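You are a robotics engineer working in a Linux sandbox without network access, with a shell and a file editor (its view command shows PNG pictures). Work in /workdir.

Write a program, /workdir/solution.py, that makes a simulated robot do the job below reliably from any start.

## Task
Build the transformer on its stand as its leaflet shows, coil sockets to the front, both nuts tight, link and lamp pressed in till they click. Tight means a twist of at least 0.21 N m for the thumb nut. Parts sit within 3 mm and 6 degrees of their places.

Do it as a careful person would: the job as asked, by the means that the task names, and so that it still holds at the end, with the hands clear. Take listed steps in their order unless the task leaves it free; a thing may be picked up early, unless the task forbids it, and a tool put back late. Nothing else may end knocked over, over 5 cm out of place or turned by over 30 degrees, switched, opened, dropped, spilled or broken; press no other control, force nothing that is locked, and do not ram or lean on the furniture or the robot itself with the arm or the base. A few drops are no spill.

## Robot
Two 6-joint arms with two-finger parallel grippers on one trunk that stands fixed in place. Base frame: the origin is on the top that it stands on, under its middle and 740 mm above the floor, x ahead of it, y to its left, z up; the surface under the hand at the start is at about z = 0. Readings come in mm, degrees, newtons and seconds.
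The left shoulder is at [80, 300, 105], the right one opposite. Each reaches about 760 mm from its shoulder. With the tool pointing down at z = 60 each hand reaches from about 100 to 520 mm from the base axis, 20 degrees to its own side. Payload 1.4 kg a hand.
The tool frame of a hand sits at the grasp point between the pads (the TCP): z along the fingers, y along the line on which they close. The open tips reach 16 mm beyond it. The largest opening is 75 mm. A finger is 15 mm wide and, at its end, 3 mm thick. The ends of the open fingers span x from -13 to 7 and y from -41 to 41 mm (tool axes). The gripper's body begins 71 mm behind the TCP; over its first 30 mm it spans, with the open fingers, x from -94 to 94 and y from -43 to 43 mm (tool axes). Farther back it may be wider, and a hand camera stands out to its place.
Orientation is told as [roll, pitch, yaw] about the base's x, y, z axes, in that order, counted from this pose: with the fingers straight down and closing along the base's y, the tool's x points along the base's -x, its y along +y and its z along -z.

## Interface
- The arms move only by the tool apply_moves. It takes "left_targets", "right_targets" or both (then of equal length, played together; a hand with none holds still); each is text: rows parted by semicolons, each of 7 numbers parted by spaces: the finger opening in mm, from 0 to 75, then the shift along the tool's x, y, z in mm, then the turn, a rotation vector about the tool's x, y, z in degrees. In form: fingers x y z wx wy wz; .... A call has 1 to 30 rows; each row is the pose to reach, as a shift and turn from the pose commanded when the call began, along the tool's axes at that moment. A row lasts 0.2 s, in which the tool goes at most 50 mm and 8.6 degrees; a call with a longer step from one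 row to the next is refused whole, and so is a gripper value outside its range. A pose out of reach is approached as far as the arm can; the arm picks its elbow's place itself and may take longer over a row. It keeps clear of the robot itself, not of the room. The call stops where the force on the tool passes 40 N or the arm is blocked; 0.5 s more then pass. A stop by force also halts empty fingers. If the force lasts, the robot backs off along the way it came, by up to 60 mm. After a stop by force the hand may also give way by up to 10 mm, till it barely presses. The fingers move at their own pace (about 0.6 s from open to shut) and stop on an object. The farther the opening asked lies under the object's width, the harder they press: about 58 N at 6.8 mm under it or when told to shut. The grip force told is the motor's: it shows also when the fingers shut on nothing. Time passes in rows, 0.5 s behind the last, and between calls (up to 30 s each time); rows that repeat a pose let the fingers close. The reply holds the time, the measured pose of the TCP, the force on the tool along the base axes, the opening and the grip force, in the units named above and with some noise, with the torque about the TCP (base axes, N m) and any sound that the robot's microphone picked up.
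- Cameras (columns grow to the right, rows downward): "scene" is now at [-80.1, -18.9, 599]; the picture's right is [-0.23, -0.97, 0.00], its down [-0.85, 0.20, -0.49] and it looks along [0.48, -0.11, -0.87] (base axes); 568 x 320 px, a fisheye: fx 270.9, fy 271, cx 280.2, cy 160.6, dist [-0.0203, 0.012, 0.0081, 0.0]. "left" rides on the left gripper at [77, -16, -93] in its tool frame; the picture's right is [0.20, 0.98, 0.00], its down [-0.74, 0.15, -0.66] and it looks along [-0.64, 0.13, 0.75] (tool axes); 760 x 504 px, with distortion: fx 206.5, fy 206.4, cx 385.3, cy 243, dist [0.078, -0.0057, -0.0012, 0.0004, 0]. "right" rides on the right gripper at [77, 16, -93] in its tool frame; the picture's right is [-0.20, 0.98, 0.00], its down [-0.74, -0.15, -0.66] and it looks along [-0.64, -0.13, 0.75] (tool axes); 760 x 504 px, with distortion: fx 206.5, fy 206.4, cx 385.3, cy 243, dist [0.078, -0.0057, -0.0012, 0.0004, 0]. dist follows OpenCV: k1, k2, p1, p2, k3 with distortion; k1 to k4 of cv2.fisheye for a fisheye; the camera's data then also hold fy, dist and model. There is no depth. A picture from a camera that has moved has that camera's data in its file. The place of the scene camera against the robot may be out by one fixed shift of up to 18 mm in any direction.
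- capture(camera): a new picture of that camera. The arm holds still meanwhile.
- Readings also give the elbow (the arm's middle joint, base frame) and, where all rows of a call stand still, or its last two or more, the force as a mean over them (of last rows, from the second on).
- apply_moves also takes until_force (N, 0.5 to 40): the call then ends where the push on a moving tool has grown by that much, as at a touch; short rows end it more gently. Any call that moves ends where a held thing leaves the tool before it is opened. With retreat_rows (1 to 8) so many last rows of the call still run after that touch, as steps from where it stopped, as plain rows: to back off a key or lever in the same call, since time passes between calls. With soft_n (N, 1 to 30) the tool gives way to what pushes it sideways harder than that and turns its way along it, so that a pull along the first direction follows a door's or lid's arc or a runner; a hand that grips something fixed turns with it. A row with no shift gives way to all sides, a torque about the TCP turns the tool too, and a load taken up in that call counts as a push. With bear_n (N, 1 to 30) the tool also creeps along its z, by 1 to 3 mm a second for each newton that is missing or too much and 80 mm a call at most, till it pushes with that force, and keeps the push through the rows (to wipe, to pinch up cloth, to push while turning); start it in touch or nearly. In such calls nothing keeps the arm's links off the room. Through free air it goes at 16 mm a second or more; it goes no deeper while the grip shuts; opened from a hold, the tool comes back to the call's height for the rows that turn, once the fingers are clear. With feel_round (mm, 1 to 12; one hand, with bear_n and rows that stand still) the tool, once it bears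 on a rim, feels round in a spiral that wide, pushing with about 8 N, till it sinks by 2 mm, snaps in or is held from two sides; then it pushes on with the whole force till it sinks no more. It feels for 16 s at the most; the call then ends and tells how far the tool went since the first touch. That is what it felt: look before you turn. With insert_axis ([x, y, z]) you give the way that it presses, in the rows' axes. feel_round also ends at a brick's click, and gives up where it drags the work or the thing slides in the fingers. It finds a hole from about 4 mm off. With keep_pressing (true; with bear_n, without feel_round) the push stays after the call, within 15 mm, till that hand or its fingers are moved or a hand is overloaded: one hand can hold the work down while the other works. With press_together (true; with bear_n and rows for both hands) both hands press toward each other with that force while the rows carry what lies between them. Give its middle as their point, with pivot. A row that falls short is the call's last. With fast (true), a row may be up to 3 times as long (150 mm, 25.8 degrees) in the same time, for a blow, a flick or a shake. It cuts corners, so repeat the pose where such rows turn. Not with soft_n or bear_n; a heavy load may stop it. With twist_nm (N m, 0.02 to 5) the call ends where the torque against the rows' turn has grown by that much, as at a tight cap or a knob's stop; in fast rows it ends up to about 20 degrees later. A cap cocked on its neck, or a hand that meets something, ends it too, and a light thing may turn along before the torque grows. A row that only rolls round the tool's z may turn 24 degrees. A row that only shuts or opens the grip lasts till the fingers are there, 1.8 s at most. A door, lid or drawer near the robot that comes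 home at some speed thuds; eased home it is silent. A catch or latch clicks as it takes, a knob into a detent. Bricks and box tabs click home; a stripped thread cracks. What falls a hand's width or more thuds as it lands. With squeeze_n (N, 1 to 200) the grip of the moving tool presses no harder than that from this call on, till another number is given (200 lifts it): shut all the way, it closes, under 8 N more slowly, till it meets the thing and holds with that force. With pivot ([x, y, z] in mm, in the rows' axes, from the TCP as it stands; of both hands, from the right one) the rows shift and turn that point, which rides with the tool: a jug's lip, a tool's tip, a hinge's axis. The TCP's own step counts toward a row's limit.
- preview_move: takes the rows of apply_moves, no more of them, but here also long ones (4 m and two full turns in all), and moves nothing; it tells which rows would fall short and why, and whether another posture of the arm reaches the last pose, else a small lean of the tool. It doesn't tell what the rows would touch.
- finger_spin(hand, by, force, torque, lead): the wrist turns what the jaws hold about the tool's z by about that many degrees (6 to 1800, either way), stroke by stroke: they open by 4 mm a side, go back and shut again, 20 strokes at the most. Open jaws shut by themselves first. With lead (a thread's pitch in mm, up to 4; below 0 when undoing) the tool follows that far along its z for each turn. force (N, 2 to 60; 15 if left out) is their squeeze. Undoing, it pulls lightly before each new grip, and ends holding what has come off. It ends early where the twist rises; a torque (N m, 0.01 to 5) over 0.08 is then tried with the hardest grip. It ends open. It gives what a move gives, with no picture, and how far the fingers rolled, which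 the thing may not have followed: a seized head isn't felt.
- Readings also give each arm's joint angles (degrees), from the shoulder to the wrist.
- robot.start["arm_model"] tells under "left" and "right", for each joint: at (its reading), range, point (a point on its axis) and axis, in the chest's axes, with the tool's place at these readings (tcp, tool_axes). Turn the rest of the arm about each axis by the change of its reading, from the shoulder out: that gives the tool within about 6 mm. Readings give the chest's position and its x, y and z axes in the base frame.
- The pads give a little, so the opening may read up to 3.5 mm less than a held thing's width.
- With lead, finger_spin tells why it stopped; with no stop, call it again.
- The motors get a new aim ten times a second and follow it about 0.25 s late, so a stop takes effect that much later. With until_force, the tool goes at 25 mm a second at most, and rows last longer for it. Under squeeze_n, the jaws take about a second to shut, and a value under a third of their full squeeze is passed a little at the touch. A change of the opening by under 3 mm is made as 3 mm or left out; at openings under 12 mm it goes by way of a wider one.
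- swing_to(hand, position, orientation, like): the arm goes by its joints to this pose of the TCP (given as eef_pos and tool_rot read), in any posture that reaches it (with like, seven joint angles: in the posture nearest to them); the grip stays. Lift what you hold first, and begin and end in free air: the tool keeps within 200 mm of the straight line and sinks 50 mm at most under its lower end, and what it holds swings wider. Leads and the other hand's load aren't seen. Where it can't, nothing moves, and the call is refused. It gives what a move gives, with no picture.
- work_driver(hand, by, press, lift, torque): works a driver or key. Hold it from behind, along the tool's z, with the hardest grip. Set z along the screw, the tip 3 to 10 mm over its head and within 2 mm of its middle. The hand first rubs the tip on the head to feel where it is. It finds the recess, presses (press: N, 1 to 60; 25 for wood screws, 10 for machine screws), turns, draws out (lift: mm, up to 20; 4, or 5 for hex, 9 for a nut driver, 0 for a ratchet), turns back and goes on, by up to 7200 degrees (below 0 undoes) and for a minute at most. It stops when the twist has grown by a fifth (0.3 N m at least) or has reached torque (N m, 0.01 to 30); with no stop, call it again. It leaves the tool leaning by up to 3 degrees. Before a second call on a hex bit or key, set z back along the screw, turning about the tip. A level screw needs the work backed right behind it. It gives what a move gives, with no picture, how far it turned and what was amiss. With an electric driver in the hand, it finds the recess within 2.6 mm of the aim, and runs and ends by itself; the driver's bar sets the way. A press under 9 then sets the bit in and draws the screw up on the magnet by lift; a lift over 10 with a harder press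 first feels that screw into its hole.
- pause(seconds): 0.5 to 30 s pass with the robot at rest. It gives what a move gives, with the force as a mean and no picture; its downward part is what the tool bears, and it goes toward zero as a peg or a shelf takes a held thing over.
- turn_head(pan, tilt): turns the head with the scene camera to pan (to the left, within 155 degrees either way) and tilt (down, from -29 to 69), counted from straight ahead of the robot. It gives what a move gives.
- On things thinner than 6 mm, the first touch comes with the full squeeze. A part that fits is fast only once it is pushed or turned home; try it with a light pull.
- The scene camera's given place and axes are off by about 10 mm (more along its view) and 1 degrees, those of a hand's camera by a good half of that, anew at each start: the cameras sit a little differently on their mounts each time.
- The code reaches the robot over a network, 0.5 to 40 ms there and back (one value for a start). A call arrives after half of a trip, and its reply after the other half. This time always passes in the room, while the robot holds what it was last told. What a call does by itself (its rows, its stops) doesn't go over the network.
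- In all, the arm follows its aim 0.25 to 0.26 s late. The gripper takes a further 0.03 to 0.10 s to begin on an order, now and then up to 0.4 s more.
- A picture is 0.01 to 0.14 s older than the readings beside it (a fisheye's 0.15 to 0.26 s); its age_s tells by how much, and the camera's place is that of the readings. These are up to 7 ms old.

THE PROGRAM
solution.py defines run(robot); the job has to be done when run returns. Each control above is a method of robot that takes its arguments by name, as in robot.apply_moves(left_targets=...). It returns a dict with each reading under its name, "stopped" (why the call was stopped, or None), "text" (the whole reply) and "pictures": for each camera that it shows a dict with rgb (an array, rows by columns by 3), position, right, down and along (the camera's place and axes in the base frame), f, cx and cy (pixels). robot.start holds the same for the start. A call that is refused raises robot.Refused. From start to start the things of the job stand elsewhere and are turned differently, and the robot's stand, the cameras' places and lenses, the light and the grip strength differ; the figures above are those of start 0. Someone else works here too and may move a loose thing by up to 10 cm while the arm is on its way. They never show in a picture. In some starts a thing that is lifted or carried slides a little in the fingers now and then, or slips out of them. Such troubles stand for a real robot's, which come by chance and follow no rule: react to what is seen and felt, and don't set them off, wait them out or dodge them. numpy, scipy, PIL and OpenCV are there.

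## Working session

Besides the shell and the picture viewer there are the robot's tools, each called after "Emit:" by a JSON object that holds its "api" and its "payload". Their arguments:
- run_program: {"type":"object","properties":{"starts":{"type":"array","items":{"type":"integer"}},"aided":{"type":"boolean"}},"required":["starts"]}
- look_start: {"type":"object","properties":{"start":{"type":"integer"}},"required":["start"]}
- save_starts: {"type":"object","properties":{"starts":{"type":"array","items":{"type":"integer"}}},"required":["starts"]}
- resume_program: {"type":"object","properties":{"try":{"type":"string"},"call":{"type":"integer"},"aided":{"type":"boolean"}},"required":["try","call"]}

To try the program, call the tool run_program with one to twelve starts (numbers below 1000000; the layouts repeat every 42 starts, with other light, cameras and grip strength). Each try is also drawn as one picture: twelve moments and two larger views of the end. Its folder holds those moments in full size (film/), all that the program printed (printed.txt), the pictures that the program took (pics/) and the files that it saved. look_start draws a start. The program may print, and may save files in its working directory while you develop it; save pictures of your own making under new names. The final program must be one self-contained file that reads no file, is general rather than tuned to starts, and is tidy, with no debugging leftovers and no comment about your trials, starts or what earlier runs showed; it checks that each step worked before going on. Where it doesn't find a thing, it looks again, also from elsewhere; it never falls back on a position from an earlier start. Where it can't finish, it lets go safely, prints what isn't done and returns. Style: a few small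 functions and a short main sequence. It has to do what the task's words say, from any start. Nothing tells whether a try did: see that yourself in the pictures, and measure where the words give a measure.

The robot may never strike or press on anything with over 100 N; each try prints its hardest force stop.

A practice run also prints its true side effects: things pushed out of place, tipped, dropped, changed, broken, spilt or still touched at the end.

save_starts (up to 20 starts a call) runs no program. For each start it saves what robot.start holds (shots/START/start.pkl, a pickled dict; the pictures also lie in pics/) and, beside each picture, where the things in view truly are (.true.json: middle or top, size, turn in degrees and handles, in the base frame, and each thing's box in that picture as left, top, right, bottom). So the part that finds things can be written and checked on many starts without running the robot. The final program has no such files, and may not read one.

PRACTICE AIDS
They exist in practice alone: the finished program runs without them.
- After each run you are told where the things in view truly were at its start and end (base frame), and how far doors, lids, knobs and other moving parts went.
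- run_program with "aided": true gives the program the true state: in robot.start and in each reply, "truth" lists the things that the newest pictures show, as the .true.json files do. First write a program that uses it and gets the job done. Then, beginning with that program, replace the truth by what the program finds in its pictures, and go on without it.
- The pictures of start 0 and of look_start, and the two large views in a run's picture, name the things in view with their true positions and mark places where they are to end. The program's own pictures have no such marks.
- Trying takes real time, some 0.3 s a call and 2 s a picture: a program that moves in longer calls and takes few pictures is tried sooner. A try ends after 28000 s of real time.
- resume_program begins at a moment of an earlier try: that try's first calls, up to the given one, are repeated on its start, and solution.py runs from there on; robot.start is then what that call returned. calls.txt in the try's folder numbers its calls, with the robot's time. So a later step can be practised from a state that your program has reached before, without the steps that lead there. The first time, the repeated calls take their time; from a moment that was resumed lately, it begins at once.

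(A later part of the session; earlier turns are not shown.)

```bash
cd /workdir; cat src/a_geom.py src/b_shapes.py
```

```text
"""Build the demountable transformer on its stand, guided by the cameras.

Units are mm, degrees, N and s. Poses are 4x4 matrices in a world frame that is tied to the stand.
"""
import cv2
import numpy as np
from scipy.optimize import least_squares
from scipy.spatial import ConvexHull
from scipy.spatial.transform import Rotation

inv, norm = np.linalg.inv, np.linalg.norm
X, Y, Z = 0, 1, 2
EYE = np.eye(4)
RNG = np.random.default_rng(0)


class Failed(Exception):
    """A step did not work out."""


# ---------------------------------------------------------------- poses

def pose(position=(0, 0, 0), rotation=np.eye(3)):
    T = np.tile(EYE, np.broadcast_shapes(np.shape(position)[:-1], np.shape(rotation)[:-2]) + (1, 1))
    T[..., :3, :3], T[..., :3, 3] = rotation, position
    return T


def shift(x=0., y=0., z=0.):
    return pose(np.stack(np.broadcast_arrays(x, y, z), -1))


def turn(axis, degrees):
    angle, i, j = np.radians(degrees), (axis + 1) % 3, (axis + 2) % 3
    T = np.tile(EYE, np.shape(angle) + (1, 1))
    T[..., i, i] = T[..., j, j] = np.cos(angle)
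    T[..., j, i], T[..., i, j] = np.sin(angle), -np.sin(angle)
    return T


def twist(v):
    """The pose given by a shift and a rotation vector."""
    v = np.asarray(v, float)
    return pose(v[..., :3], Rotation.from_rotvec(v[..., 3:], degrees=True).as_matrix())


def untwist(T):
    return np.concatenate([T[..., :3, 3], Rotation.from_matrix(T[..., :3, :3]).as_rotvec(degrees=True)], -1)


def apply(T, points):
    return points @ np.swapaxes(T[..., :3, :3], -1, -2) + T[..., None, :3, 3]


def unit(v):
    return v / (norm(v, axis=-1, keepdims=True) + 1e-12)


def apart(A, B):
    """Distance and angle between two poses."""
    d = untwist(inv(A) @ B)
    return norm(d[..., :3], axis=-1), norm(d[..., 3:], axis=-1)


def above(T, height):
    return shift(z=height) @ T


def spread(*sigmas):
    return np.diag(np.square(np.array(sigmas, float)))


# ---------------------------------------------------------------- arm kinematics

DOWN = turn(Y, 180)
SHOULDER = {"right": np.array([60., -300, 105]), "left": np.array([60., 300, 105])}
LIMITS = {"right": np.array([[-148, -88, 24, -88, -88, -118], [173, 118, 175, 88, 88, 118.]]),
          "left": np.array([[-173, -88, 24, -88, -88, -118], [148, 118, 175, 88, 88, 118.]])}
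LINKS = [(shift(), Z, 1, 0), (shift(20), Y, 1, 0), (shift(z=264), Y, 1, -90),
         (shift(245, 0, 60), Y, 1, -90), (shift(z=-74), X, -1, 0), (shift(), Z, -1, 0)]
TOOL = shift(-44, 0, -166.3) @ DOWN
MASSES = [(1, (0, 0, 132), 1.47), (2, (122, 0, 54), .98), (3, (20, 0, -55), .47), (4, (0, 0, -20), .4), (5, (-10, 0, -90), .7)]


def link_frames(side, q):
    frames = [pose(SHOULDER[side])]
    for j, (offset, axis, sign, zero) in enumerate(LINKS):
        frames.append(frames[-1] @ offset @ turn(axis, sign * q[..., j] + zero))
    return frames[1:]


def forward(side, q):
    return link_frames(side, q)[-1] @ TOOL


def backward(side, T):
    """Joint angles for tool poses; outside the limits where there are none."""
    wrist = T @ inv(TOOL)
    x, y, z = np.moveaxis(wrist[..., :3, 3] - SHOULDER[side], -1, 0)
    q1 = np.degrees(np.arctan2(y, x))
    M = turn(Z, -q1) @ wrist
    pitch = np.arctan2(M[..., 0, 2], M[..., 2, 2])
    out, up, fore = np.hypot(x, y) - 20 + 74 * np.sin(pitch), z + 74 * np.cos(pitch), np.hypot(245, 60)
    d = np.hypot(out, up)
    q2 = np.arctan2(out, up) - np.arccos(np.clip((264 ** 2 + d * d - fore ** 2) / (2 * 264 * d), -1, 1))
    q3 = np.pi + np.arctan2(60, 245) - np.arccos(np.clip((264 ** 2 + fore ** 2 - d * d) / (2 * 264 * fore), -1, 1))
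    rest = [q2, q3, pitch - q2 - q3 + np.pi, np.arcsin(np.clip(M[..., 1, 2], -1, 1)), -np.arctan2(M[..., 1, 0], M[..., 1, 1])]
    return np.stack([q1] + [np.degrees(a) for a in rest], -1)


def joint_room(side, q):
    return np.minimum(q - LIMITS[side][0], LIMITS[side][1] - q).min(-1)


def joint_torques(side, q, loads):
    """Torques (N m) of forces, each given as (link, point on that link, force)."""
    frames, torques = link_frames(side, q), np.zeros(np.shape(q))
    for link, point, force in loads:
        at = apply(frames[link], np.array([point], float))[..., 0, :]
        for j in range(link + 1):
            axis = LINKS[j][2] * frames[j][..., :3, LINKS[j][1]]
            torques[..., j] += (axis * np.cross(at - frames[j][..., :3, 3], force)).sum(-1) / 1000
    return torques


def own_weight(side, q):
    return joint_torques(side, q, [(link, point, (0, 0, -9.81 * mass)) for link, point, mass in MASSES])


# ---------------------------------------------------------------- shapes

def pm(half):
    return -half, half


def box(xs, ys, zs):
    return np.array([(x, y, z) for x in xs for y in ys for z in zs], float)


def ring(x, y, radius, z, n=16):
    a = np.arange(n) * 2 * np.pi / n
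    return np.c_[x + radius * np.cos(a), y + radius * np.sin(a), np.full(n, z)]


def rod(x, y, *radii_at_heights, n=16):
    return np.vstack([ring(x, y, radius, z, n) for radius, z in radii_at_heights])


def skin(corners, step):
    """Points spread over the surface of a convex solid."""
    points = [corners]
    for a, b, c in corners[ConvexHull(corners).simplices]:
        n = int(2 * max(norm(b - a), norm(c - a), norm(c - b)) / step) + 1
        u, v = np.mgrid[:n + 1, :n + 1].reshape(2, -1) / n
        points.append((a + np.outer(u, b - a) + np.outer(v, c - a))[u + v < 1.001])
    points = np.vstack(points)
    return points[np.unique(np.round(points / step), axis=0, return_index=True)[1]]


class Shape:
    """Convex solids, each (colour, corners[, edge radius]), and the rims of holes in upward faces."""

    def __init__(self, solids, holes=()):
        self.solids = [(s[0], s[1]) for s in solids]
        self.corners = np.vstack([s[1] for s in solids])
        self.middle = (self.corners.min(0) + self.corners.max(0)) / 2
        self.reach = norm(self.corners - self.middle, axis=1).max()
        self.colours = list(dict.fromkeys(s[0] for s in solids))
        self.skins = [skin(s[1], max(3, self.reach / 12)) for s in solids]
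        hulls = [ConvexHull(s[1]) for s in solids]
        planes = [np.unique(h.equations.round(5), axis=0) for h in hulls]
        self.planes, self.first = np.vstack(planes), np.cumsum([0] + [len(p) for p in planes[:-1]])
        lines = [(a, b, EYE[Z, :3], EYE[Z, :3], 0) for rim in holes for a, b in zip(rim, np.roll(rim, 1, 0))]
        for hull, solid in zip(hulls, solids):
            normals = hull.equations[:, :3]
            lines += [(*hull.points[np.delete(hull.simplices[f], k)], normals[f], normals[g], sum(solid[2:]))
                      for f, others in enumerate(hull.neighbors) for k, g in enumerate(others)
                      if g > f and normals[f] @ normals[g] < .9995]
        self.sample_edges(lines)

    def sample_edges(self, lines, step=2.5):
        rows = []
        for a, b, left, right, radius in lines:
            length = norm(b - a)
            n = max(1, round(length / step))
            rows += [np.r_[a + t * (b - a), unit(b - a), left, right, radius, length / n]
                     for t in (np.arange(n) + .5) / n if min(t, 1 - t) * length >= radius]
        rows = np.array(rows)
        P, left, right = rows[:, :3], rows[:, 6:9], rows[:, 9:12]
        filled = sum((self.depth(P + .2 * (u * left + v * right)) < 0) * 1 for u in pm(1) for v in pm(1))
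        rows = rows[np.where((left * right).sum(1) < .3, filled % 2 == 1, self.depth(P + .2 * (left + right)) > 0)]
        self.points, self.along, self.left, self.right, self.radius, self.length = np.split(rows, [3, 6, 9, 12, 13], 1)
        self.sharp = abs((self.left * self.right).sum(1) - .875) > .12499

    def depth(self, points):
        """About the distance from the shape, below zero inside it."""
        return np.maximum.reduceat(points @ self.planes[:, :3].T + self.planes[:, 3], self.first, axis=-1).min(-1)

    def hides(self, eye, points):
        e, p = (v @ self.planes[:, :3].T + self.planes[:, 3] + .15 for v in (eye, points))
        t = e / np.where(e == p, 1e-9, e - p)
        enter = np.maximum.reduceat(np.where(e > 0, np.where(p > 0, 2, t), 0), self.first, axis=1)
        leave = np.minimum.reduceat(np.where((e <= 0) & (p > 0), t, 1), self.first, axis=1)
        return (enter < leave).any(1)

    def outline(self, eye):
        """Indices and places of the edge samples that show from the eye."""
        sight = eye - self.points
        a, b = (self.left * sight).sum(1) > 0, (self.right * sight).sum(1) > 0
        k = np.flatnonzero((a != b) | (a & self.sharp))
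        k = k[~self.hides(eye, self.points[k])]
        outward, grazing = self.left[k] + self.right[k], unit(np.cross(self.along[k], sight[k]))
        grazing *= np.sign((grazing * outward).sum(1, keepdims=True))
        return k, self.points[k] + self.radius[k] * (np.where((a != b)[k, None], grazing, unit(outward)) - outward)


PLATE_TOP, POST_Y, POST_TOP, LEG_Y, SOCKET_X, SOCKET_TOP = 15, 76, 133.5, 35, -35, 24
PINS = [("steel", rod(0, y, (1, 0), (2, 3), (2, 15), n=8)) for y in pm(9.5)]
STAND = Shape([("green", box(pm(62), pm(95), (0, PLATE_TOP)), 2)]
              + [("steel", rod(0, y, (4, PLATE_TOP), (4, POST_TOP))) for y in pm(POST_Y)]
              + [("green", box((11.5 * s, 15.5 * s), pm(30), (PLATE_TOP, 20.5)), .7) for s in pm(1)]
              + [("green", box(pm(9.5), (46.5 * s, 50.5 * s), (PLATE_TOP, 20.5)), .7) for s in pm(1)]
              + [("green", box((59 * s, 84.4 * s), (58 * t, 82.6 * t), (0, 1.2))) for s in pm(1) for t in pm(1)])
CORE = Shape([("iron", box(pm(10), pm(45), (0, 20)))] + [("iron", box(pm(10), (25 * s, 45 * s), (0, 70))) for s in pm(1)])
YOKE = Shape([("iron", box(pm(10), pm(45), (0, 20)))])
BAR = Shape([("steel", box(pm(12), pm(90), (0, 12)))], [ring(0, y, 4.8, 12) for y in pm(POST_Y)])
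NUT = Shape([("brass", rod(0, 0, (15, 0), (15, 15), n=32))], [ring(0, 0, 4.1, 15, 12)])
LINK = Shape([("yellow", box(pm(6), pm(15), (15, 36)), 1.5)] + PINS)
LAMP = Shape([("white", box(pm(8), pm(15), (13.2, 31.5)), 1), ("brass", rod(0, 0, (5.4, 31.5), (5.4, 38), n=12)),
              ("white", rod(0, 0, (4.8, 40.4), (6, 43), (5.8, 45.7), (4.3, 48.2), (1.5, 49.8), n=12))] + PINS)
HOLDER = Shape([("beech", box(pm(22), pm(56), (0, 20)))], [ring(0, a + b, 2.7, 20, 8) for a in pm(31) for b in pm(9.5)])


def coil_shape(colour):
    return Shape([(colour, box(pm(24), pm(24), (44, 46))), ("copper", box(pm(20.3), pm(20.3), (2, 44))),
                  (colour, box((-45, -24), pm(19), (0, SOCKET_TOP))), (colour, box(pm(24), pm(24), (0, 2)))],
                 [box(pm(10.5), pm(10.5), [46])[[0, 1, 3, 2]]] + [ring(SOCKET_X, y, 2.25, SOCKET_TOP, 8) for y in pm(9.5)])


FINGER = np.vstack([box((-5.5, 6.5), (0, 3), [16]), box((-20, 7.5), (0, 5.5), [0]), box((-90, 8), (0, 22), [-48]), box((-97, 8), (2, 23), [-62])])
PALM = [box((-100, 12), pm(43), (-100, -62)), rod(-44, 0, (33, -100), (33, -130), (45, -150), (45, -200)),
        box((10, 94), pm(33), (-112, -76))]
FINGER_SHAPE = Shape([("iron", FINGER + [0, -1, 0]), ("iron", FINGER + [1, 2, 1])])
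FINGER_SKIN = np.vstack([p[(p[:, Z] > -25) == fine] for fine, step in ((True, 3), (False, 7)) for p in [skin(FINGER, step)]])
PALM_SKIN = np.vstack([skin(corners, 11) for corners in PALM])


def hand_points(opening):
    finger = FINGER_SKIN + [0, opening / 2, 0]
    return np.vstack([finger, finger * [1, -1, 1], PALM_SKIN])
```

```bash
cd /workdir; cat src/c_view.py src/d_find.py src/e_terrain.py
```

```text
# ---------------------------------------------------------------- pictures and edge fitting

def sample(image, uv):
    n = uv.size // 2
    grid = np.pad(np.float32(uv).reshape(n, 2), ((0, 256 - n % 256), (0, 0))).reshape(-1, 256, 2)
    found = cv2.remap(image, grid, None, cv2.INTER_CUBIC, borderMode=cv2.BORDER_REPLICATE)
    return found.reshape(-1, 3)[:n].reshape(uv.shape[:-1] + (3,))


def given_pose(picture):
    return pose(picture["position"], Rotation.from_matrix(np.array([picture[k] for k in ("right", "down", "along")]).T).as_matrix())


class View:
    """A picture, its camera's pose, and what rides in front of that camera as (shape, pose in the camera's frame)."""

    def __init__(self, picture, camera, riders=()):
        self.picture, self.pose, self.riders, self.table = picture, camera, [], None
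        self.rgb = cv2.GaussianBlur(picture["rgb"].astype(np.float32), (0, 0), .6)
        self.image = self.rgb @ np.array([[.58, .58, .58], [1.06, -1.06, 0], [.61, .61, -1.22]], np.float32).T
        self.open = np.ones(self.rgb.shape[:2], np.uint8)
        for shape, T in riders:
            self.add_rider(shape, T)

    def add_rider(self, shape, T):
        self.riders.append((shape, T))
        for points in shape.skins:
            uv, seen = self.project(apply(T, points))
            if seen.any():
                outline = cv2.convexHull(uv.clip(-2000, 2000).astype(np.int32))
                cv2.polylines(cv2.fillConvexPoly(self.open, outline, 0), [outline], True, 0, 7)

    def project(self, points):
        """Pixels of points in the camera's frame, and whether they lie in the picture."""
        x, y, z = np.moveaxis(points, -1, 0)
        p, r = self.picture, np.hypot(x, y) + 1e-9
        d = p["dist"]
        if p["model"] == "fisheye":
            t = np.arctan2(r, z)
            u, v = np.array([x, y]) * t * np.polyval([d[3], d[2], d[1], d[0], 1], t * t) / r
        else:
            x, y = np.array([x, y]) / np.maximum(z, r / 3)
            s = x * x + y * y
            k = np.polyval([d[4], d[1], d[0], 1], s)
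            u, v = x * k + 2 * d[2] * x * y + d[3] * (s + 2 * x * x), y * k + d[2] * (s + 2 * y * y) + 2 * d[3] * x * y
        uv = np.stack([p["f"] * u + p["cx"], p["fy"] * v + p["cy"]], -1)
        return uv, (z > .45 * r) & (uv > 4).all(-1) & (uv < np.array(self.rgb.shape[1::-1]) - 5).all(-1)

    def shows(self, points):
        """Pixels of points in the camera's frame, and whether they lie in the picture and beside the riders."""
        uv, seen = self.project(points)
        seen[seen] = self.open[tuple(uv[seen].astype(int).T[::-1])] > 0
        return uv, seen

    def hidden(self, points, others):
        """Which points (camera frame) lie behind the riders or behind other (shape, world pose) pairs."""
        hidden = np.zeros(len(points), bool)
        for shape, T in self.riders + [(shape, inv(self.pose) @ T) for shape, T in others]:
            near = ~hidden & (norm(np.cross(unit(points), apply(T, shape.middle[None])), axis=1) < shape.reach)
            if near.any():
                hidden[near] = shape.hides(inv(T)[:3, 3], apply(inv(T), points[near]))
        return hidden

    def edges(self, shape, T, others):
        """The edge samples in sight: points on the shape, pixels, directions across the edge, weights."""
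        M = inv(self.pose) @ T
        k, points = shape.outline(inv(M)[:3, 3])
        uv, seen = self.project(apply(M, points))
        seen[seen] = ~self.hidden(apply(M, points[seen]), others)
        k, points, uv = k[seen], points[seen], uv[seen]
        along = self.project(apply(M, points + shape.along[k] * shape.length[k]))[0] - uv
        return points, uv, unit(along)[:, ::-1] * [-1, 1], np.minimum(norm(along, axis=1) / 3, 1)

    def nearest_edges(self, uv, across, reach):
        """How far off the nearest clear edge in the picture lies, and how clear it is."""
        steps, n = np.arange(-reach - 1, reach + 1.01, .5), np.arange(len(uv))
        beside = np.arange(-1, 2)[:, None] * (across[:, None, None, ::-1] * [-1, 1])
        profile = sample(self.image, uv[:, None, None] + steps[:, None, None] * across[:, None, None] + beside).mean(2)
        slope = norm(profile[:, 2:] - profile[:, :-2], axis=2)
        inner = slope[:, 1:-1]
        score = (inner >= slope[:, :-2]) * (inner > slope[:, 2:]) * inner / (inner + 20) * np.exp(-.5 * (steps[2:-2] / (.6 * reach)) ** 2)
        i = score.argmax(1)
        a, b, c = slope[n, i], slope[n, i + 1], slope[n, i + 2]
        offset = steps[i + 2] + .25 * (a - c) / np.minimum(a - 2 * b + c, -1e-6)
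        return np.clip(offset, -reach, reach), (score[n, i] > 0) * b * b / (b * b + 100)


def sightings(views, group, T, others):
    """(view, points in the group's frame, pixels, across, weights) for a rigid group of (shape, pose) at pose T."""
    for view in views:
        found = [view.edges(shape, T @ G, [(s, T @ H) for s, H in group if H is not G] + list(others)) for shape, G in group]
        points = np.vstack([apply(G, f[0]) for (_, G), f in zip(group, found)])
        if len(points) > 5:
            yield (view, points, *(np.concatenate([f[i] for f in found]) for i in (1, 2, 3)))


class Fit:
    """A group's pose, drawn from a guess onto the edges in the pictures; share is the part of its outline that was found."""

    def __init__(self, views, group, guess, prior, covariance, others=(), reaches=(5, 3, 2, 2)):
        self.pose, self.share, self.support, self.information = guess, 0., 0., np.zeros((6, 6))
        for reach in reaches:
            seen = list(sightings(views, group, self.pose, others))
            if seen:
                self.step(seen, reach, prior, inv(covariance))

    def step(self, seen, reach, prior, stiffness):
        nudges, rows = self.pose @ twist(np.eye(6) * .05), []
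        for view, points, uv, across, weights in seen:
            offset, clear = view.nearest_edges(uv, across, reach)
            moved = view.project(apply(inv(view.pose) @ nudges, points))[0] - uv
            rows.append(np.c_[(moved * across).sum(-1).T / .05, -offset, clear * weights, weights])
        J, (miss, clear, weights) = np.vstack(rows)[:, :6], np.vstack(rows)[:, 6:].T
        change, off = np.zeros(6), untwist(inv(prior) @ self.pose)
        for i in range(6):
            w = clear / (1 + ((miss + J @ change) / max(.4, reach * .5 * .7 ** i)) ** 2) ** 2
            self.information = J.T @ (J * w[:, None])
            change = -np.linalg.solve(self.information + stiffness, J.T @ (w * miss) + stiffness @ off)
        self.pose = self.pose @ twist(change)
        self.support = (clear * (abs(miss + J @ change) < .8)).sum()
        self.share = self.support / weights.sum()


def promising(view, group, centre, covariance, others, count, samples):
    """Of many random poses about the centre, those that lay the outline best on edges."""
    for _, points, uv, across, weights in sightings([view], group, centre, others):
        k = slice(None, None, 1 + len(points) // 400)
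        poses = centre @ twist(RNG.multivariate_normal(np.zeros(6), covariance, samples))
        pixels = view.project(apply(inv(view.pose) @ poses, points[k]))[0]
        doubt = np.median(norm(pixels - uv[k], axis=-1))
        if doubt > 1.5:
            gap = min(3., doubt / 8 + .7)
            soft = cv2.GaussianBlur(view.image, (0, 0), gap)
            slope = norm(sample(soft, pixels + gap * across[k]) - sample(soft, pixels - gap * across[k]), axis=-1)
            return list(poses[np.argsort(-(slope / (slope + 25)) @ weights[k])[:count]])
    return []


def align(view, group, prior, covariance, others=(), rounds=1):
    """Fit a group whose pose is known only roughly. Further rounds try out what the best fit leaves loose."""
    fits, centre, doubt = [Fit([view], group, prior, prior, covariance, others)], prior, covariance
    for _ in range(rounds):
        guesses = promising(view, group, centre, doubt, others, 1 + rounds, 200 + 300 * rounds ** 2)
        fits += [Fit([view], group, guess, prior, covariance, others, (12, 8, 5, 3, 2, 2)[3 - rounds:]) for guess in guesses]
        best = max(fits, key=lambda fit: fit.share)
        centre, doubt = best.pose, inv(best.information / (8 * best.support + 1) + inv(covariance))
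    return max(fits, key=lambda fit: fit.share)


# ---------------------------------------------------------------- finding things by colour and outline

# Mean and spread of brightness, red against green and blue against green: logarithms, relative to the bench top.
COLOURS = {"bench": (-.08, -.003, .012, .2, .024, .04), "side bench": (0, -.11, .21, .2, .022, .03),
           "iron": (-.95, -.035, .06, .27, .05, .08), "green": (-.7, -.22, .11, .25, .04, .05),
           "steel": (.05, -.06, .14, .35, .025, .035), "white": (.2, -.065, .145, .3, .026, .036),
           "red": (-.9, 1.05, 0, .3, .25, .17), "blue": (-.75, -.42, .72, .3, .15, .18),
           "copper": (-1.05, .65, -.55, .25, .13, .2), "brass": (-.55, .15, -.62, .28, .05, .16),
           "yellow": (-.35, .17, -1.25, .25, .05, .3), "beech": (-.22, .155, -.18, .25, .04, .06)}
UPRIGHT, UPSIDE_DOWN = [shift()], [turn(Y, 180)]
ON_FACE, ON_END = [turn(Y, 90), turn(Y, -90)], [turn(X, 90), turn(X, -90)]


def bench_colour(view):
    """The colour of the bench top, the commonest brownish one in front of the robot."""
    grid = np.mgrid[120:480:6, -300:300:6, :1].reshape(3, -1).T
    uv, seen = view.shows(apply(inv(view.pose), grid))
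    r, g, b = sample(view.rgb, uv[seen]).T
    brown = (r > 1.25 * b) & (r > 1.03 * g) & (r < 1.35 * g)
    return np.median([r[brown], g[brown], b[brown]], 1)


def colour_misfits(view, uv):
    rgb = sample(view.rgb, uv).clip(0)
    logs, glare = np.log((rgb + 8) / (view.table + 8)), ((rgb.min(-1, keepdims=True) - 145) / 70).clip(0, 1)
    features = np.stack([logs.mean(-1), logs[..., 0] - logs[..., 1], logs[..., 2] - logs[..., 1]], -1)
    features = np.float32(features + glare * (COLOURS["white"][:3] - features))
    return {name: 3 * np.log1p((((features - np.float32(c[:3])) / np.float32(c[3:])) ** 2).sum(-1) / 3) for name, c in COLOURS.items()}


def colour_scores(view, uv, colours):
    """From -1 to 1: how much the pixels look like each of the colours."""
    misfit = colour_misfits(view, uv)
    ground, best = np.minimum(misfit["bench"], misfit["side bench"]), np.min(list(misfit.values()), 0)
    return np.stack([np.minimum((ground - misfit[c]) / 1.5, 1.5 - (misfit[c] - best) / 2).clip(-1, 1) for c in colours], -1)


def likeness(views, shape, T, others):
    """How well the colours in the pictures agree with a shape at pose T, and the share of it in sight."""
    points = np.vstack([skin + .8 * unit(skin.mean(0) - skin) for skin in shape.skins])
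    colour = np.concatenate([[shape.colours.index(c)] * len(skin) for (c, _), skin in zip(shape.solids, shape.skins)])
    sums, counts, total = np.zeros(len(shape.colours)), np.zeros(len(shape.colours)), 1e-9
    for view in views:
        M = inv(view.pose) @ T
        eye = inv(M)[:3, 3]
        k = np.flatnonzero(~shape.hides(eye, points + 2 * unit(eye - points)))
        uv, seen = view.shows(apply(M, points[k]))
        seen[seen] = ~view.hidden(apply(M, points[k[seen]]), others)
        total, k = total + len(k), k[seen]
        if len(k):
            np.add.at(sums, colour[k], colour_scores(view, uv[seen], shape.colours)[np.arange(len(k)), colour[k]])
            np.add.at(counts, colour[k], 1)
    worst = (sums / (counts + 1e-9))[counts > 5].min(initial=1)
    return sums.sum() / (counts.sum() + 1e-9) * np.clip(worst + 1.2, .2, 1), counts.sum() / total


def standing_out(views, shape, T, others):
    """The share of the top round a resting shape that differs from it in colour."""
    corners = apply(T, shape.corners)
    outline = cv2.convexHull(np.float32(corners[:, None, :2] + ring(0, 0, 9, 0)[:, :2]).reshape(-1, 2))[:, 0]
    around = np.vstack([np.linspace(a, b, int(norm(b - a) / 4) + 1) for a, b in zip(outline, np.roll(outline, 1, 0))])
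    alike = [[False]]
    for view in views:
        local = apply(inv(view.pose), np.c_[around, np.full(len(around), corners[:, Z].min())])
        uv, seen = view.shows(local)
        alike.append(colour_scores(view, uv[seen & ~view.hidden(local, others + [(shape, T)])], shape.colours[:1])[:, 0] > .5)
    return 1 - np.concatenate(alike).mean()


def rating(views, shape, fit, others):
    agreement, in_sight = likeness(views, shape, fit.pose, others)
    return fit.share * agreement * min(1, in_sight / .4) * standing_out(views, shape, fit.pose, others) ** 2


class Chart:
    """A level grid over the bench on which pictures and shapes are projected."""

    def __init__(self, centre, half, step, height):
        n = np.int32(np.broadcast_to(half, 2) / step)
        self.origin, self.step, self.height = centre[:2] - n * step, step, height
        self.points = np.moveaxis(np.mgrid[:2 * n[0] + 1, :2 * n[1] + 1, :1][..., 0], 0, -1) * step + np.r_[self.origin, height]

    def draw(self, image, eye, corners, value):
        sight = corners - eye
        cast = eye + sight * ((eye[Z] - self.height) / np.maximum(-sight[:, Z], 5))[:, None]
        cv2.fillConvexPoly(image, cv2.convexHull(np.int32((cast[:, 1::-1] - self.origin[::-1]) / self.step * 8)), value, shift=3)

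    def covered(self, view, things):
        mask = np.zeros(self.points.shape[:2], np.uint8)
        for shape, T in things:
            for _, corners in shape.solids:
                self.draw(mask, view.pose[:3, 3], apply(T, corners), 1)
        return cv2.dilate(mask, np.ones((3, 3))) > 0

    def scores(self, view, colours, others):
        """Colour scores, zero where the view is blocked or known things account for it."""
        uv, seen = view.shows(apply(inv(view.pose), self.points))
        scores = colour_scores(view, uv, colours) * seen[..., None]
        for shape, T in others:
            mask = self.covered(view, [(shape, T)])
            if mask.any():
                theirs = colour_scores(view, uv[mask], shape.colours).max(-1, keepdims=True)
                scores[mask] = (scores[mask] - theirs.clip(0)).clip(0) * (theirs < 0)
                seen &= ~mask | (scores.max(-1) > 0)
        return scores.astype(np.float32), seen

    def stencil(self, eye, shape, T):
        """One layer for each of the shape's colours, with a negative border."""
        labels = np.zeros(self.points.shape[:2], np.uint8)
        for colour, corners in sorted(shape.solids, key=lambda s: -norm(apply(T, s[1]).mean(0) - eye)):
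            self.draw(labels, eye, apply(T, corners), shape.colours.index(colour) + 1)
        layers = np.float32(labels[..., None] == np.arange(1, len(shape.colours) + 1))
        return np.dstack([layers, -np.float32((cv2.dilate(labels, np.ones((5, 5))) > 0) & (labels == 0))])


def resting(shape, rest, floor=0.):
    """The shape in that attitude, centred over the origin and standing on the floor."""
    corners = apply(rest, shape.corners)
    return shift(*-(corners.min(0) + corners.max(0))[:2] / 2, floor - corners[:, Z].min()) @ rest


def blobs(views, shape, rest, others, centre, half, ground):
    """The likeliest places of a shape, by its colours as seen from straight above."""
    step = max(2.5, shape.reach / 20)
    chart = Chart(centre, half, step, apply(rest, shape.solids[0][1])[:, Z].max())
    total, weight = 0, 1e-7
    for view in views:
        scores, seen = chart.scores(view, shape.colours, others)
        near = (seen * view.pose[Z, 3] / norm(chart.points - view.pose[:3, 3], axis=-1) ** 3)[..., None]
        total, weight = total + near * scores, weight + near
    small = Chart(np.zeros(2), shape.reach + 3 * step, step, chart.height)
    stencils = [small.stencil(np.array([0, 0, 1e5]), shape, turn(Z, yaw) @ rest) for yaw in range(0, 360, 10)]
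    n = len(small.points) // 2
    scores = np.pad(with_border(total / weight * (ground.ravel()[cells_of(chart.points)] == 0)[..., None]), ((n, n), (n, n), (0, 0)))
    heat = np.max([cv2.matchTemplate(scores, s, cv2.TM_CCORR) / s.clip(0).sum() for s in stencils], 0)
    peaks = np.argwhere((heat >= cv2.dilate(heat, np.ones((n | 1, n | 1)))) & (heat > max(.03, .3 * heat.max())))
    return [chart.points[i, j] for i, j in sorted(peaks, key=lambda p: -heat[tuple(p)])[:8]]


def with_border(scores):
    """Adds the layer that meets a stencil's border."""
    return np.float32(np.dstack([scores, scores[..., 0].clip(0)]))


def best_views(views, point, others, count=3):
    around = point + box(pm(15), pm(15), (0, 10))

    def worth(view):
        local = apply(inv(view.pose), around)
        return (view.shows(local)[1] & ~view.hidden(local, others)).mean() * view.pose[Z, 3] / norm(local[0]) ** 2
    return [view for view in sorted(views, key=worth, reverse=True)[:count] if worth(view) > 0]


def match(views, shape, rest, others, spot, yaws):
    """The best poses of a resting shape near a spot, by the colours under its stencil."""
    step, slack = max(1.5, shape.reach / 30), 12
    half = 1.5 * shape.reach + 5 * step
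    inner, outer = Chart(spot, half, step, spot[Z]), Chart(spot, half + slack * step, step, spot[Z])
    poses = shift(*spot[:2]) @ turn(Z, yaws) @ rest
    total = 0
    for view in views:
        scores = with_border(outer.scores(view, shape.colours, others)[0])
        total += np.array([cv2.matchTemplate(scores, inner.stencil(view.pose[:3, 3], shape, T), cv2.TM_CCORR) for T in poses])
    best, found = total.max((1, 2)), []
    for k in np.argsort(-best):
        if best[k] > max(0, .75 * best.max()) and all(abs((yaws[k] - yaws[j] + 180) % 360 - 180) > 40 for j, _ in found):
            cell = np.array(np.unravel_index(total[k].argmax(), total[k].shape))
            found.append((k, shift(*outer.origin - inner.origin + cell * step) @ poses[k]))
    return [T for _, T in found[:4]]


def level_spread(T, slide, spin, rise=1., lean=.7):
    """Covariance, in its own frame, of a thing that may slide and spin on a level top."""
    R = np.kron(np.eye(2), T[:3, :3])
    return R.T @ spread(slide, slide, rise, lean, lean, spin) @ R


def search(views, shape, rests, others, centre, half, ground, yaws=np.arange(0, 360, 6), rise=1., lean=.7):
    """(rating, pose) of the best match of a shape in the area, away from the raised parts of the ground."""
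    best = 0., None
    for rest in rests:
        for spot in blobs(views, shape, rest, others, centre, half, ground):
            near = best_views(views, spot, others)
            for guess in match(near, shape, rest, others, spot, yaws) if near and best[0] < SURE else []:
                fit = Fit(near, [(shape, EYE)], guess, guess, level_spread(guess, 8, 10, rise, lean), others, (8, 5, 3, 2, 2))
                TRIED.append((rating(near, shape, fit, others), apply(fit.pose, shape.middle[None])[0]))
                best = max(best, (TRIED[-1][0], fit.pose), key=lambda b: b[0])
    return best


SURE = .35
TRIED = []


# ---------------------------------------------------------------- obstacles

MAP_ORIGIN, MAP_SIZE = np.array([-250, -900]), (1050, 1800)


def cells_of(points):
    i, j = (np.int32(points[..., k] - MAP_ORIGIN[k] + .5).clip(0, MAP_SIZE[k] - 1) for k in (X, Y))
    return i * MAP_SIZE[Y] + j


def disc(width):
    return cv2.getStructuringElement(cv2.MORPH_ELLIPSE, (int(width) | 1,) * 2)


def raised(ground, solids):
    """A copy of a height map with convex solids standing on it."""
    top = ground.copy()
    for corners in sorted(solids, key=lambda c: c[:, Z].max()):
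        outline = cv2.convexHull(np.int32((corners[:, 1::-1] - MAP_ORIGIN[::-1]) * 8))
        cv2.fillConvexPoly(top, outline, float(corners[:, Z].max()), shift=3)
    return np.maximum(top, ground)


def robot_ground(bases):
    """Heights of the robot's own arm bases and mast, given where each arm's base frame truly lies."""
    solids = [apply(base, corners + SHOULDER[side] * [1, 1, 0]) for side, base in bases.items()
              for corners in (box(pm(33), pm(97), (0, 8)), rod(0, 0, (50, 0), (50, 170)))]
    solids += [apply(bases["right"], corners) for corners in (rod(30, 0, (48, 0), (48, 25)), rod(15, 0, (40, 0), (40, 600)))]
    return raised(np.zeros(MAP_SIZE, np.float32), solids)


def clutter(views, things):
    """Maps of the places where the pictures show something unknown, and of those where they show the bare bench."""
    chart = Chart(MAP_ORIGIN + np.array(MAP_SIZE) / 2, np.array(MAP_SIZE) / 2, 2.5, 1)
    bare, seen = 0, 0
    for view in views:
        uv, shown = view.shows(apply(inv(view.pose), chart.points))
        shown &= ~chart.covered(view, things) & (norm(chart.points - view.pose[:3, 3], axis=-1) < 3 * view.pose[Z, 3])
        bench = np.zeros(shown.shape, np.uint8)
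        bench[shown] = colour_scores(view, uv[shown], ["iron", "white", "green", "red", "blue", "beech"]).max(-1) < 0
        bare, seen = bare + np.int32(cv2.morphologyEx(bench, cv2.MORPH_OPEN, disc(3))), seen + shown
    return [cv2.resize(np.uint8(m), MAP_SIZE[::-1], interpolation=cv2.INTER_NEAREST) for m in ((seen > 0) & (bare <= seen / 4), bare > seen / 2)]


def boards(cluttered, behind):
    """Heights of the big things: those behind the work are boards that lean back."""
    big = cv2.morphologyEx(cv2.morphologyEx(cluttered, cv2.MORPH_CLOSE, disc(7)), cv2.MORPH_OPEN, np.ones((80, 80)))
    back = np.arange(MAP_SIZE[X])[:, None] + MAP_ORIGIN[X] > behind
    return np.float32(np.where(back, np.cumsum(big * back, 0) * 2.8, big * 40).clip(0, 280))


class Terrain:
    """Height maps of the obstacles, grown by a few margins, each with a penalty for breaking it."""
    MARGINS = (1.5, .8, 1000), (4, 1.2, 30), (9, 6, 8), (18, 15, 2)

    def __init__(self, ground, things, litter):
        self.top = raised(ground, [apply(T, corners) for shape, T in things for _, corners in shape.solids])
        self.layers = [(np.float32(litter).ravel() * 16, 20)]
        for wide, high, cost in self.MARGINS:
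            grown = cv2.dilate(self.top, disc(2 * wide))
            self.layers.append(((grown + np.where(grown > 2, high, 1)).ravel(), cost))

    def penalty(self, points):
        """For each set of points, the sum of the penalties that it earns."""
        cells = cells_of(points)
        return sum(cost * (points[..., Z] < heights[cells]).any(-1) for heights, cost in self.layers)
```

```bash
cd /workdir; cat src/f_arm.py src/g_things.py
```

```text
# ---------------------------------------------------------------- an arm and its camera

class Calibration:
    """Where the hand truly is for given joint readings, learned from pictures of the stand.

    Its numbers: the base's displacement (6), joint offsets (6), the camera's displacement on its mount (6), sag (6).
    """
    MEAN = np.r_[np.zeros(18), 0, .05, .05, .5, .5, 0]
    SIGMA = np.r_[20, 20, 5, .8, .8, 1.5, .6, .6, .6, 2.5, 2.5, 2.5, 5.5, 5.5, 5.5, .5, .5, .5, .001, .05, .1, .25, .25, .001]
    NOISE = spread(.3, .3, .3, .08, .08, .08)

    def __init__(self, side, mount):
        self.side, self.given_mount, self.sightings = side, mount, []
        self.numbers, self.covariance = self.MEAN, spread(*self.SIGMA)

    def base(self, numbers):
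        return pose(SHOULDER[self.side]) @ twist(numbers[:6]) @ pose(-SHOULDER[self.side])

    def bend(self, q, numbers):
        return numbers[6:12] + numbers[18:] * own_weight(self.side, q)

    def mount(self):
        return self.given_mount @ twist(self.numbers[12:18])

    def tool(self, q, numbers=None):
        numbers = self.numbers if numbers is None else numbers
        return self.base(numbers) @ forward(self.side, q + self.bend(q, numbers))

    def camera(self, q, numbers=None):
        numbers = self.numbers if numbers is None else numbers
        return self.tool(q, numbers) @ self.given_mount @ twist(numbers[12:18])

    def joints(self, T):
        q = backward(self.side, inv(self.base(self.numbers)) @ T)
        return q - self.bend(q - self.bend(q, self.numbers), self.numbers)

    def doubt(self, q):
        """Covariance of the camera's pose."""
        back = inv(self.camera(q))
        J = np.stack([untwist(back @ self.camera(q, self.numbers + step)) / .01 for step in .01 * np.eye(24)], -1)
        return J @ self.covariance @ np.swapaxes(J, -1, -2) + self.NOISE

    def learn(self, q, camera, information):
        weight = np.linalg.cholesky(inv(inv(information + 1e-4 * np.eye(6)) + self.NOISE)).T
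        self.sightings.append((q, inv(camera), weight))
        qs, backs, weights = (np.array(column) for column in zip(*self.sightings))

        def misses(numbers):
            miss = (weights @ untwist(backs @ self.camera(qs, numbers))[..., None]).ravel()
            return np.r_[miss / (1 + (miss / 3) ** 2) ** .25, (numbers - self.MEAN) / self.SIGMA]
        solved = least_squares(misses, self.numbers, x_scale=self.SIGMA, max_nfev=12)
        self.numbers, self.covariance = solved.x, inv(solved.jac.T @ solved.jac)


FRICTION_LAG = np.array([.2, .4, .33, .25, .28, .27])
GEAR_PLAY = np.array([.14, 0, 0, 0, 0, 0])
SOFTNESS = np.array([.68, .68, .68, 5.7, 5.7, 5.7])
OPEN = 75.
PALM_SHAPE = Shape([("iron", box((-100, 12), pm(62), (-100, -60)))])


class Arm:
    """Moves by joint angles. The joints trail their command, so it leads them by their friction, their load and a learned sag."""

    def __init__(self, robot, side):
        self.robot, self.side = robot, side
        self.q, self.way, self.sag, self.fix = np.zeros(6), np.zeros(6), np.zeros(6), EYE
        self.opening, self.held, self.grip, self.load, self.lever = OPEN, None, None, 0., np.zeros(3)
        self.read(robot.start)
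        self.aim, self.command = self.q, forward(side, self.q)
        self.model = Calibration(side, inv(self.command) @ given_pose(robot.start["pictures"][side]))

    def read(self, reply):
        rotation = Rotation.from_euler("xyz", reply[self.side + "_tool_rot"], degrees=True).as_matrix()
        motors = backward(self.side, pose(reply[self.side + "_eef_pos"], rotation) @ DOWN)
        self.q = np.where(abs(motors - self.q) > 1, motors - GEAR_PLAY * self.way, self.q.clip(motors - GEAR_PLAY, motors + GEAR_PLAY))
        self.width, self.reply = reply[self.side + "_width"], reply

    def tool(self):
        return self.fix @ self.model.tool(self.q)

    def joints(self, T):
        return self.model.joints(inv(self.fix) @ T)

    def lead(self, q):
        bearing = SOFTNESS * joint_torques(self.side, q, [(5, apply(TOOL, self.lever[None])[0], (0, 0, self.load))])
        return self.sag + (FRICTION_LAG + GEAR_PLAY) * self.way + bearing

    def send(self, aims, **options):
        text = ";".join(" ".join(f"{v:.3f}" for v in (self.opening, *row)) for row in untwist(inv(self.command) @ aims))
        self.read(self.robot.apply_moves(**{self.side + "_targets": text}, **options))
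        self.command = aims[-1]
        return self.reply["stopped"] or ("out of reach" if "as far as the arm can" in self.reply["text"] else None)

    def go(self, path, free=True, fade=False, **options):
        """Run through joint angles, a row each. In free air, what is left of the error is learned."""
        moving = np.ptp(np.vstack([self.aim, path]), axis=0) > .04
        for part in np.array_split(path, -(-len(path) // 30)):
            rows = []
            for q in part:
                self.way, self.aim = moving * np.where(abs(q - self.aim) > .004, np.sign(q - self.aim), self.way), q
                self.sag = self.sag * (1 - .1 * fade)
                rows.append(q + self.lead(q))
            stop = self.send(forward(self.side, np.array(rows)), **options)
            note("move", self, part[-1], rows[-1], options)
            if stop:
                self.way, self.aim, self.sag, self.load = np.zeros(6), self.q, np.zeros(6), max(self.load, 0)
                self.command = forward(self.side, self.q + self.lead(self.q))
                raise Failed(f"the {self.side} arm was stopped: {stop}")
        if free:
            self.sag, self.aim = self.sag + .8 * (self.aim - self.q), self.q

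    def fingers(self, opening, **options):
        self.opening = opening
        self.send(np.array([self.command] * 2), **options)
        note("move", self, self.aim, self.aim, options)

    def bear(self, load):
        """Change, by and by, the upward force that the hand is to exert."""
        before, self.load = self.lead(self.aim) + self.aim, load
        after = self.lead(self.aim) + self.aim
        self.send(forward(self.side, np.linspace(before, after, int(abs(after - before).max() / 2) + 2)[1:]))

    def line(self, goal, step=6.):
        """Rows along the straight way to a tool pose."""
        start = self.fix @ self.model.tool(self.aim)
        far, turned = apart(start, goal)
        shares = np.linspace(0, 1, int(max(far / step, turned / 4)) + 2)[1:]
        return self.joints(start @ twist(np.outer(shares, untwist(inv(start) @ goal))))

    def settle(self, goal, play=1., points=np.array([[0, 0, 10.]])):
        """Steer onto a tool pose until these points of the tool's frame are within play of their places."""
        for k in range(10):
            self.go(self.line(goal))
            miss = apply(self.tool(), points) - apply(goal, points)
            if norm(miss * [1, 1, .5], axis=1).max() < play * (1 + k / 10):
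                break
        note("settle", k, miss.ravel())

    def paced(self, corners, speed=30.):
        """Rows along straight lines in joint space, which start and end gently."""
        fine = np.vstack([np.linspace(a, b, 20, endpoint=False) for a, b in zip([self.aim] + list(corners), corners)] + [corners[-1]])
        tools = forward(self.side, fine)
        far, turned = apart(tools[:-1], tools[1:])
        length = np.r_[0, np.cumsum(np.maximum(far / speed, np.maximum(turned, abs(np.diff(fine, axis=0)).max(1)) / 6) + 1e-9)]
        n = int(length[-1]) + 3
        steps = np.minimum(np.minimum(np.arange(1, n + 1), np.arange(n, 0, -1)), 2.5)
        at = np.cumsum(steps) / steps.sum() * length[-1]
        return np.stack([np.interp(at, length, column) for column in fine.T], 1)

    def camera(self):
        return self.tool() @ self.model.mount()

    def capture(self):
        view = View(self.robot.capture(camera=self.side)["pictures"][self.side], self.camera(), self.riders())
        view.joints = self.q
        return view

    def locate(self, view, fixed, others, doubt, rounds):
        """Tell from the fixed things in a picture where the camera was. Returns whether that worked."""
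        fit = align(view, [(shape, inv(view.pose) @ T) for shape, T in fixed], view.pose, doubt, others, rounds)
        view.fit = fit
        if fit.share < (.5 if rounds == 3 else .42) or fit.support < 60:
            return False
        view.pose = view.pose @ inv(fit.pose) @ view.pose
        if not self.held:
            self.model.learn(view.joints, view.pose, fit.information / 2)
        self.fix = view.pose @ inv(self.model.camera(view.joints))
        return True

    def calibrate(self, views, stand):
        """Go over the first pictures again, now that all of them tell roughly where each was taken."""
        for _ in range(2):
            for view in views:
                view.pose = self.model.camera(view.joints)
            self.model.sightings = []
            views = [view for view in views if self.locate(view, [(STAND, stand)], [], spread(5, 5, 5, 1, 1, 1), 2)]
        for view in views:
            view.pose = self.model.camera(view.joints)
        self.fix = EYE
        return views

    def riders(self):
        hand = inv(self.model.mount())
        return [(FINGER_SHAPE, hand @ np.diag([1, s, 1, 1]) @ shift(y=self.width / 2)) for s in pm(1)] + [(PALM_SHAPE, hand)]

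    def see_grip(self, view):
        """Measure how the held thing lies in the fingers."""
        tool, shape = view.pose @ inv(self.model.mount()), self.held.shape
        fit = align(view, [(shape, inv(self.grip))], tool, spread(1.2, .6, 1.2, 1, 2, 1))
        if fit.share < .5:
            slid = align(view, [(shape, inv(self.grip))], tool, spread(5, .6, 5, 1, 9, 1), rounds=3)
            fit = slid if slid.share > fit.share + .05 else fit
        before = self.grip
        if fit.share > .3:
            self.grip = self.grip @ inv(fit.pose) @ tool
        note("grip", round(fit.share, 2), untwist(inv(self.grip) @ before))
        view.add_rider(shape, inv(view.pose) @ tool @ inv(self.grip))

    def body(self):
        points = hand_points(max(self.opening, self.width))
        return np.vstack([points, apply(inv(self.grip), np.vstack(self.held.shape.skins))]) if self.held else points

    def route(self, goal, terrain):
        """The corners of a clear way to the goal: straight if it can be, else over raised postures."""
        body, routes, best = self.body()[::2], [[goal]], (np.inf, None)
        for tries in (60, 200, 400):
            for _ in range(tries):
                rise = RNG.uniform(0, 90, 2) * RNG.integers(2, size=2)
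                ends = self.model.joints(above(self.model.tool(np.array([self.aim, goal])), rise))
                lift = RNG.normal([0, -1, 0, 0, 0, 0], [.2, .3, .5, .5, .1, .1], (2, 6)) * RNG.uniform(0, 35, (2, 1))
                high = np.clip(np.linspace(*ends, 101)[[RNG.integers(30), -1 - RNG.integers(30)]] + lift, *LIMITS[self.side] + [[6], [-6]])
                if joint_room(self.side, ends).min() > 1.5:
                    routes.append([ends[0], *high, ends[1], goal])
            for length, corners in sorted(((abs(np.diff([self.aim] + r, axis=0)).max(1).sum(), r) for r in routes), key=lambda r: r[0]):
                if length / 8 < best[0]:
                    points = apply(self.model.tool(self.paced(corners, 9.)), body)
                    penalty = terrain.penalty(points) + 3 * (points[..., Z].min(1) < 50)
                    penalty[np.cumprod(penalty >= 1000) > 0] = 100
                    best = min(best, (length / 8 + penalty.sum() + 1e4 * (penalty.max() >= 1000), corners), key=lambda b: b[0])
            if best[0] < 1e4:
                return best[1]
        raise Failed(f"the {self.side} arm has no clear way")

    def travel(self, goal, terrain):
        corners = self.route(goal, terrain)
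        self.go(np.vstack([self.paced(corners), goal]), fade=True)
        self.fix = EYE


# ---------------------------------------------------------------- the things of the job

PAD = np.array([(x, 0, z) for x in np.arange(-19.5, 7) for z in np.arange(-19.5, 16) if x > .9 * z - 20])
CLEARANCE = 10


def grasps(shape, width, pinches):
    """Tool poses on a shape for pinches given as (centre, closing axis), and a cost that is high for a slight hold."""
    across = {X: turn(Z, 90), Y: EYE, Z: turn(X, 90)}
    ways = (turn(Y, np.arange(0, 360, 7.5))[:, None, None] @ turn(Z, [[0], [180]]) @ shift(z=-np.array([0, 4, 8, 10.5, 12.5, 14.5]))).reshape(-1, 4, 4)
    tools = np.vstack([shift(*centre) @ across[axis] @ ways for centre, axis in pinches])
    tools = tools[[shape.depth(apply(T, hand_points(width + 4)[::2])).min() > 1.2 for T in tools]]
    touch = np.array([shape.depth(apply(T, PAD + [0, width / 2 - .8, 0])) < 0 for T in tools])
    centres = touch @ PAD / (touch.sum(1, keepdims=True) + 1e-9)
    hold = (touch * norm(PAD - centres[:, None], axis=-1)).sum(1) ** (1 / 3)
    keep = hold > .6 * hold.max()
    lever = abs(apply(tools, centres[:, None])[:, 0] - shape.middle)[:, Y] * abs(tools[:, X, Y])
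    return tools[keep], (25 * (1 - hold / hold.max()) + (lever / 8) ** 2)[keep]


class Thing:
    """A part goes to its place on its mate; it comes down over the last entry mm and must fit at span mm to either side."""

    def __init__(self, name, shape, rests=UPRIGHT, mate=None, place=EYE, entry=0., span=0., width=0, pinches=(), turns=(0, 180), mass=0.):
        self.name, self.shape, self.mate, self.place, self.entry, self.span = name, shape, mate, place, entry, span
        self.rests, self.width, self.turns, self.mass = [resting(shape, rest) for rest in rests], width, turn(Z, turns), mass
        self.grips, self.slight = grasps(shape, width, pinches) if pinches else (None, None)
        self.pose, self.seated = None, False

    def target(self):
        return self.mate.pose @ self.place


def parts_list(stand):
    """The parts in the order of the leaflet."""
    core = Thing("core", CORE, UPRIGHT, stand, shift(z=PLATE_TOP), 5.5, 30, 20, [((0, LEG_Y, 60), Y), ((0, 0, 10), X)], mass=.55)
    red, blue = (Thing(colour + " coil", coil_shape(colour), UPRIGHT, core, shift(0, y, 20), 50, 14, 48, [((0, 0, 42), X), ((0, 0, 42), Y)], [0], .22)
                 for colour, y in (("red", LEG_Y), ("blue", -LEG_Y)))
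    yoke = Thing("yoke", YOKE, UPRIGHT, core, shift(z=70), 0, 20, 20, [((0, 0, 10), X)], mass=.27)
    bar = Thing("clamp bar", BAR, UPRIGHT, stand, shift(z=105), POST_TOP - 105, POST_Y, 24, [((0, y, 6), X) for y in (0, 30, 55)], mass=.13)
    nuts = [Thing(side + " nut", NUT, UPRIGHT, stand, shift(0, y, 117), POST_TOP - 117, 0, 30, [((0, 0, 7.5), Y)], range(0, 360, 15), .05)
            for side, y in (("left", POST_Y), ("right", -POST_Y))]
    link = Thing("link", LINK, ON_FACE[:1], red, shift(SOCKET_X, 0, SOCKET_TOP - 15), 15, 9.5, 30, [((0, 0, 26), Y)])
    lamp = Thing("lamp", LAMP, ON_FACE[:1], blue, shift(SOCKET_X, 0, SOCKET_TOP - 13.2), 13.2, 9.5, 30, [((0, 0, 22.5), Y)])
    return [core, red, blue, yoke, bar, *nuts, link, lamp]
```

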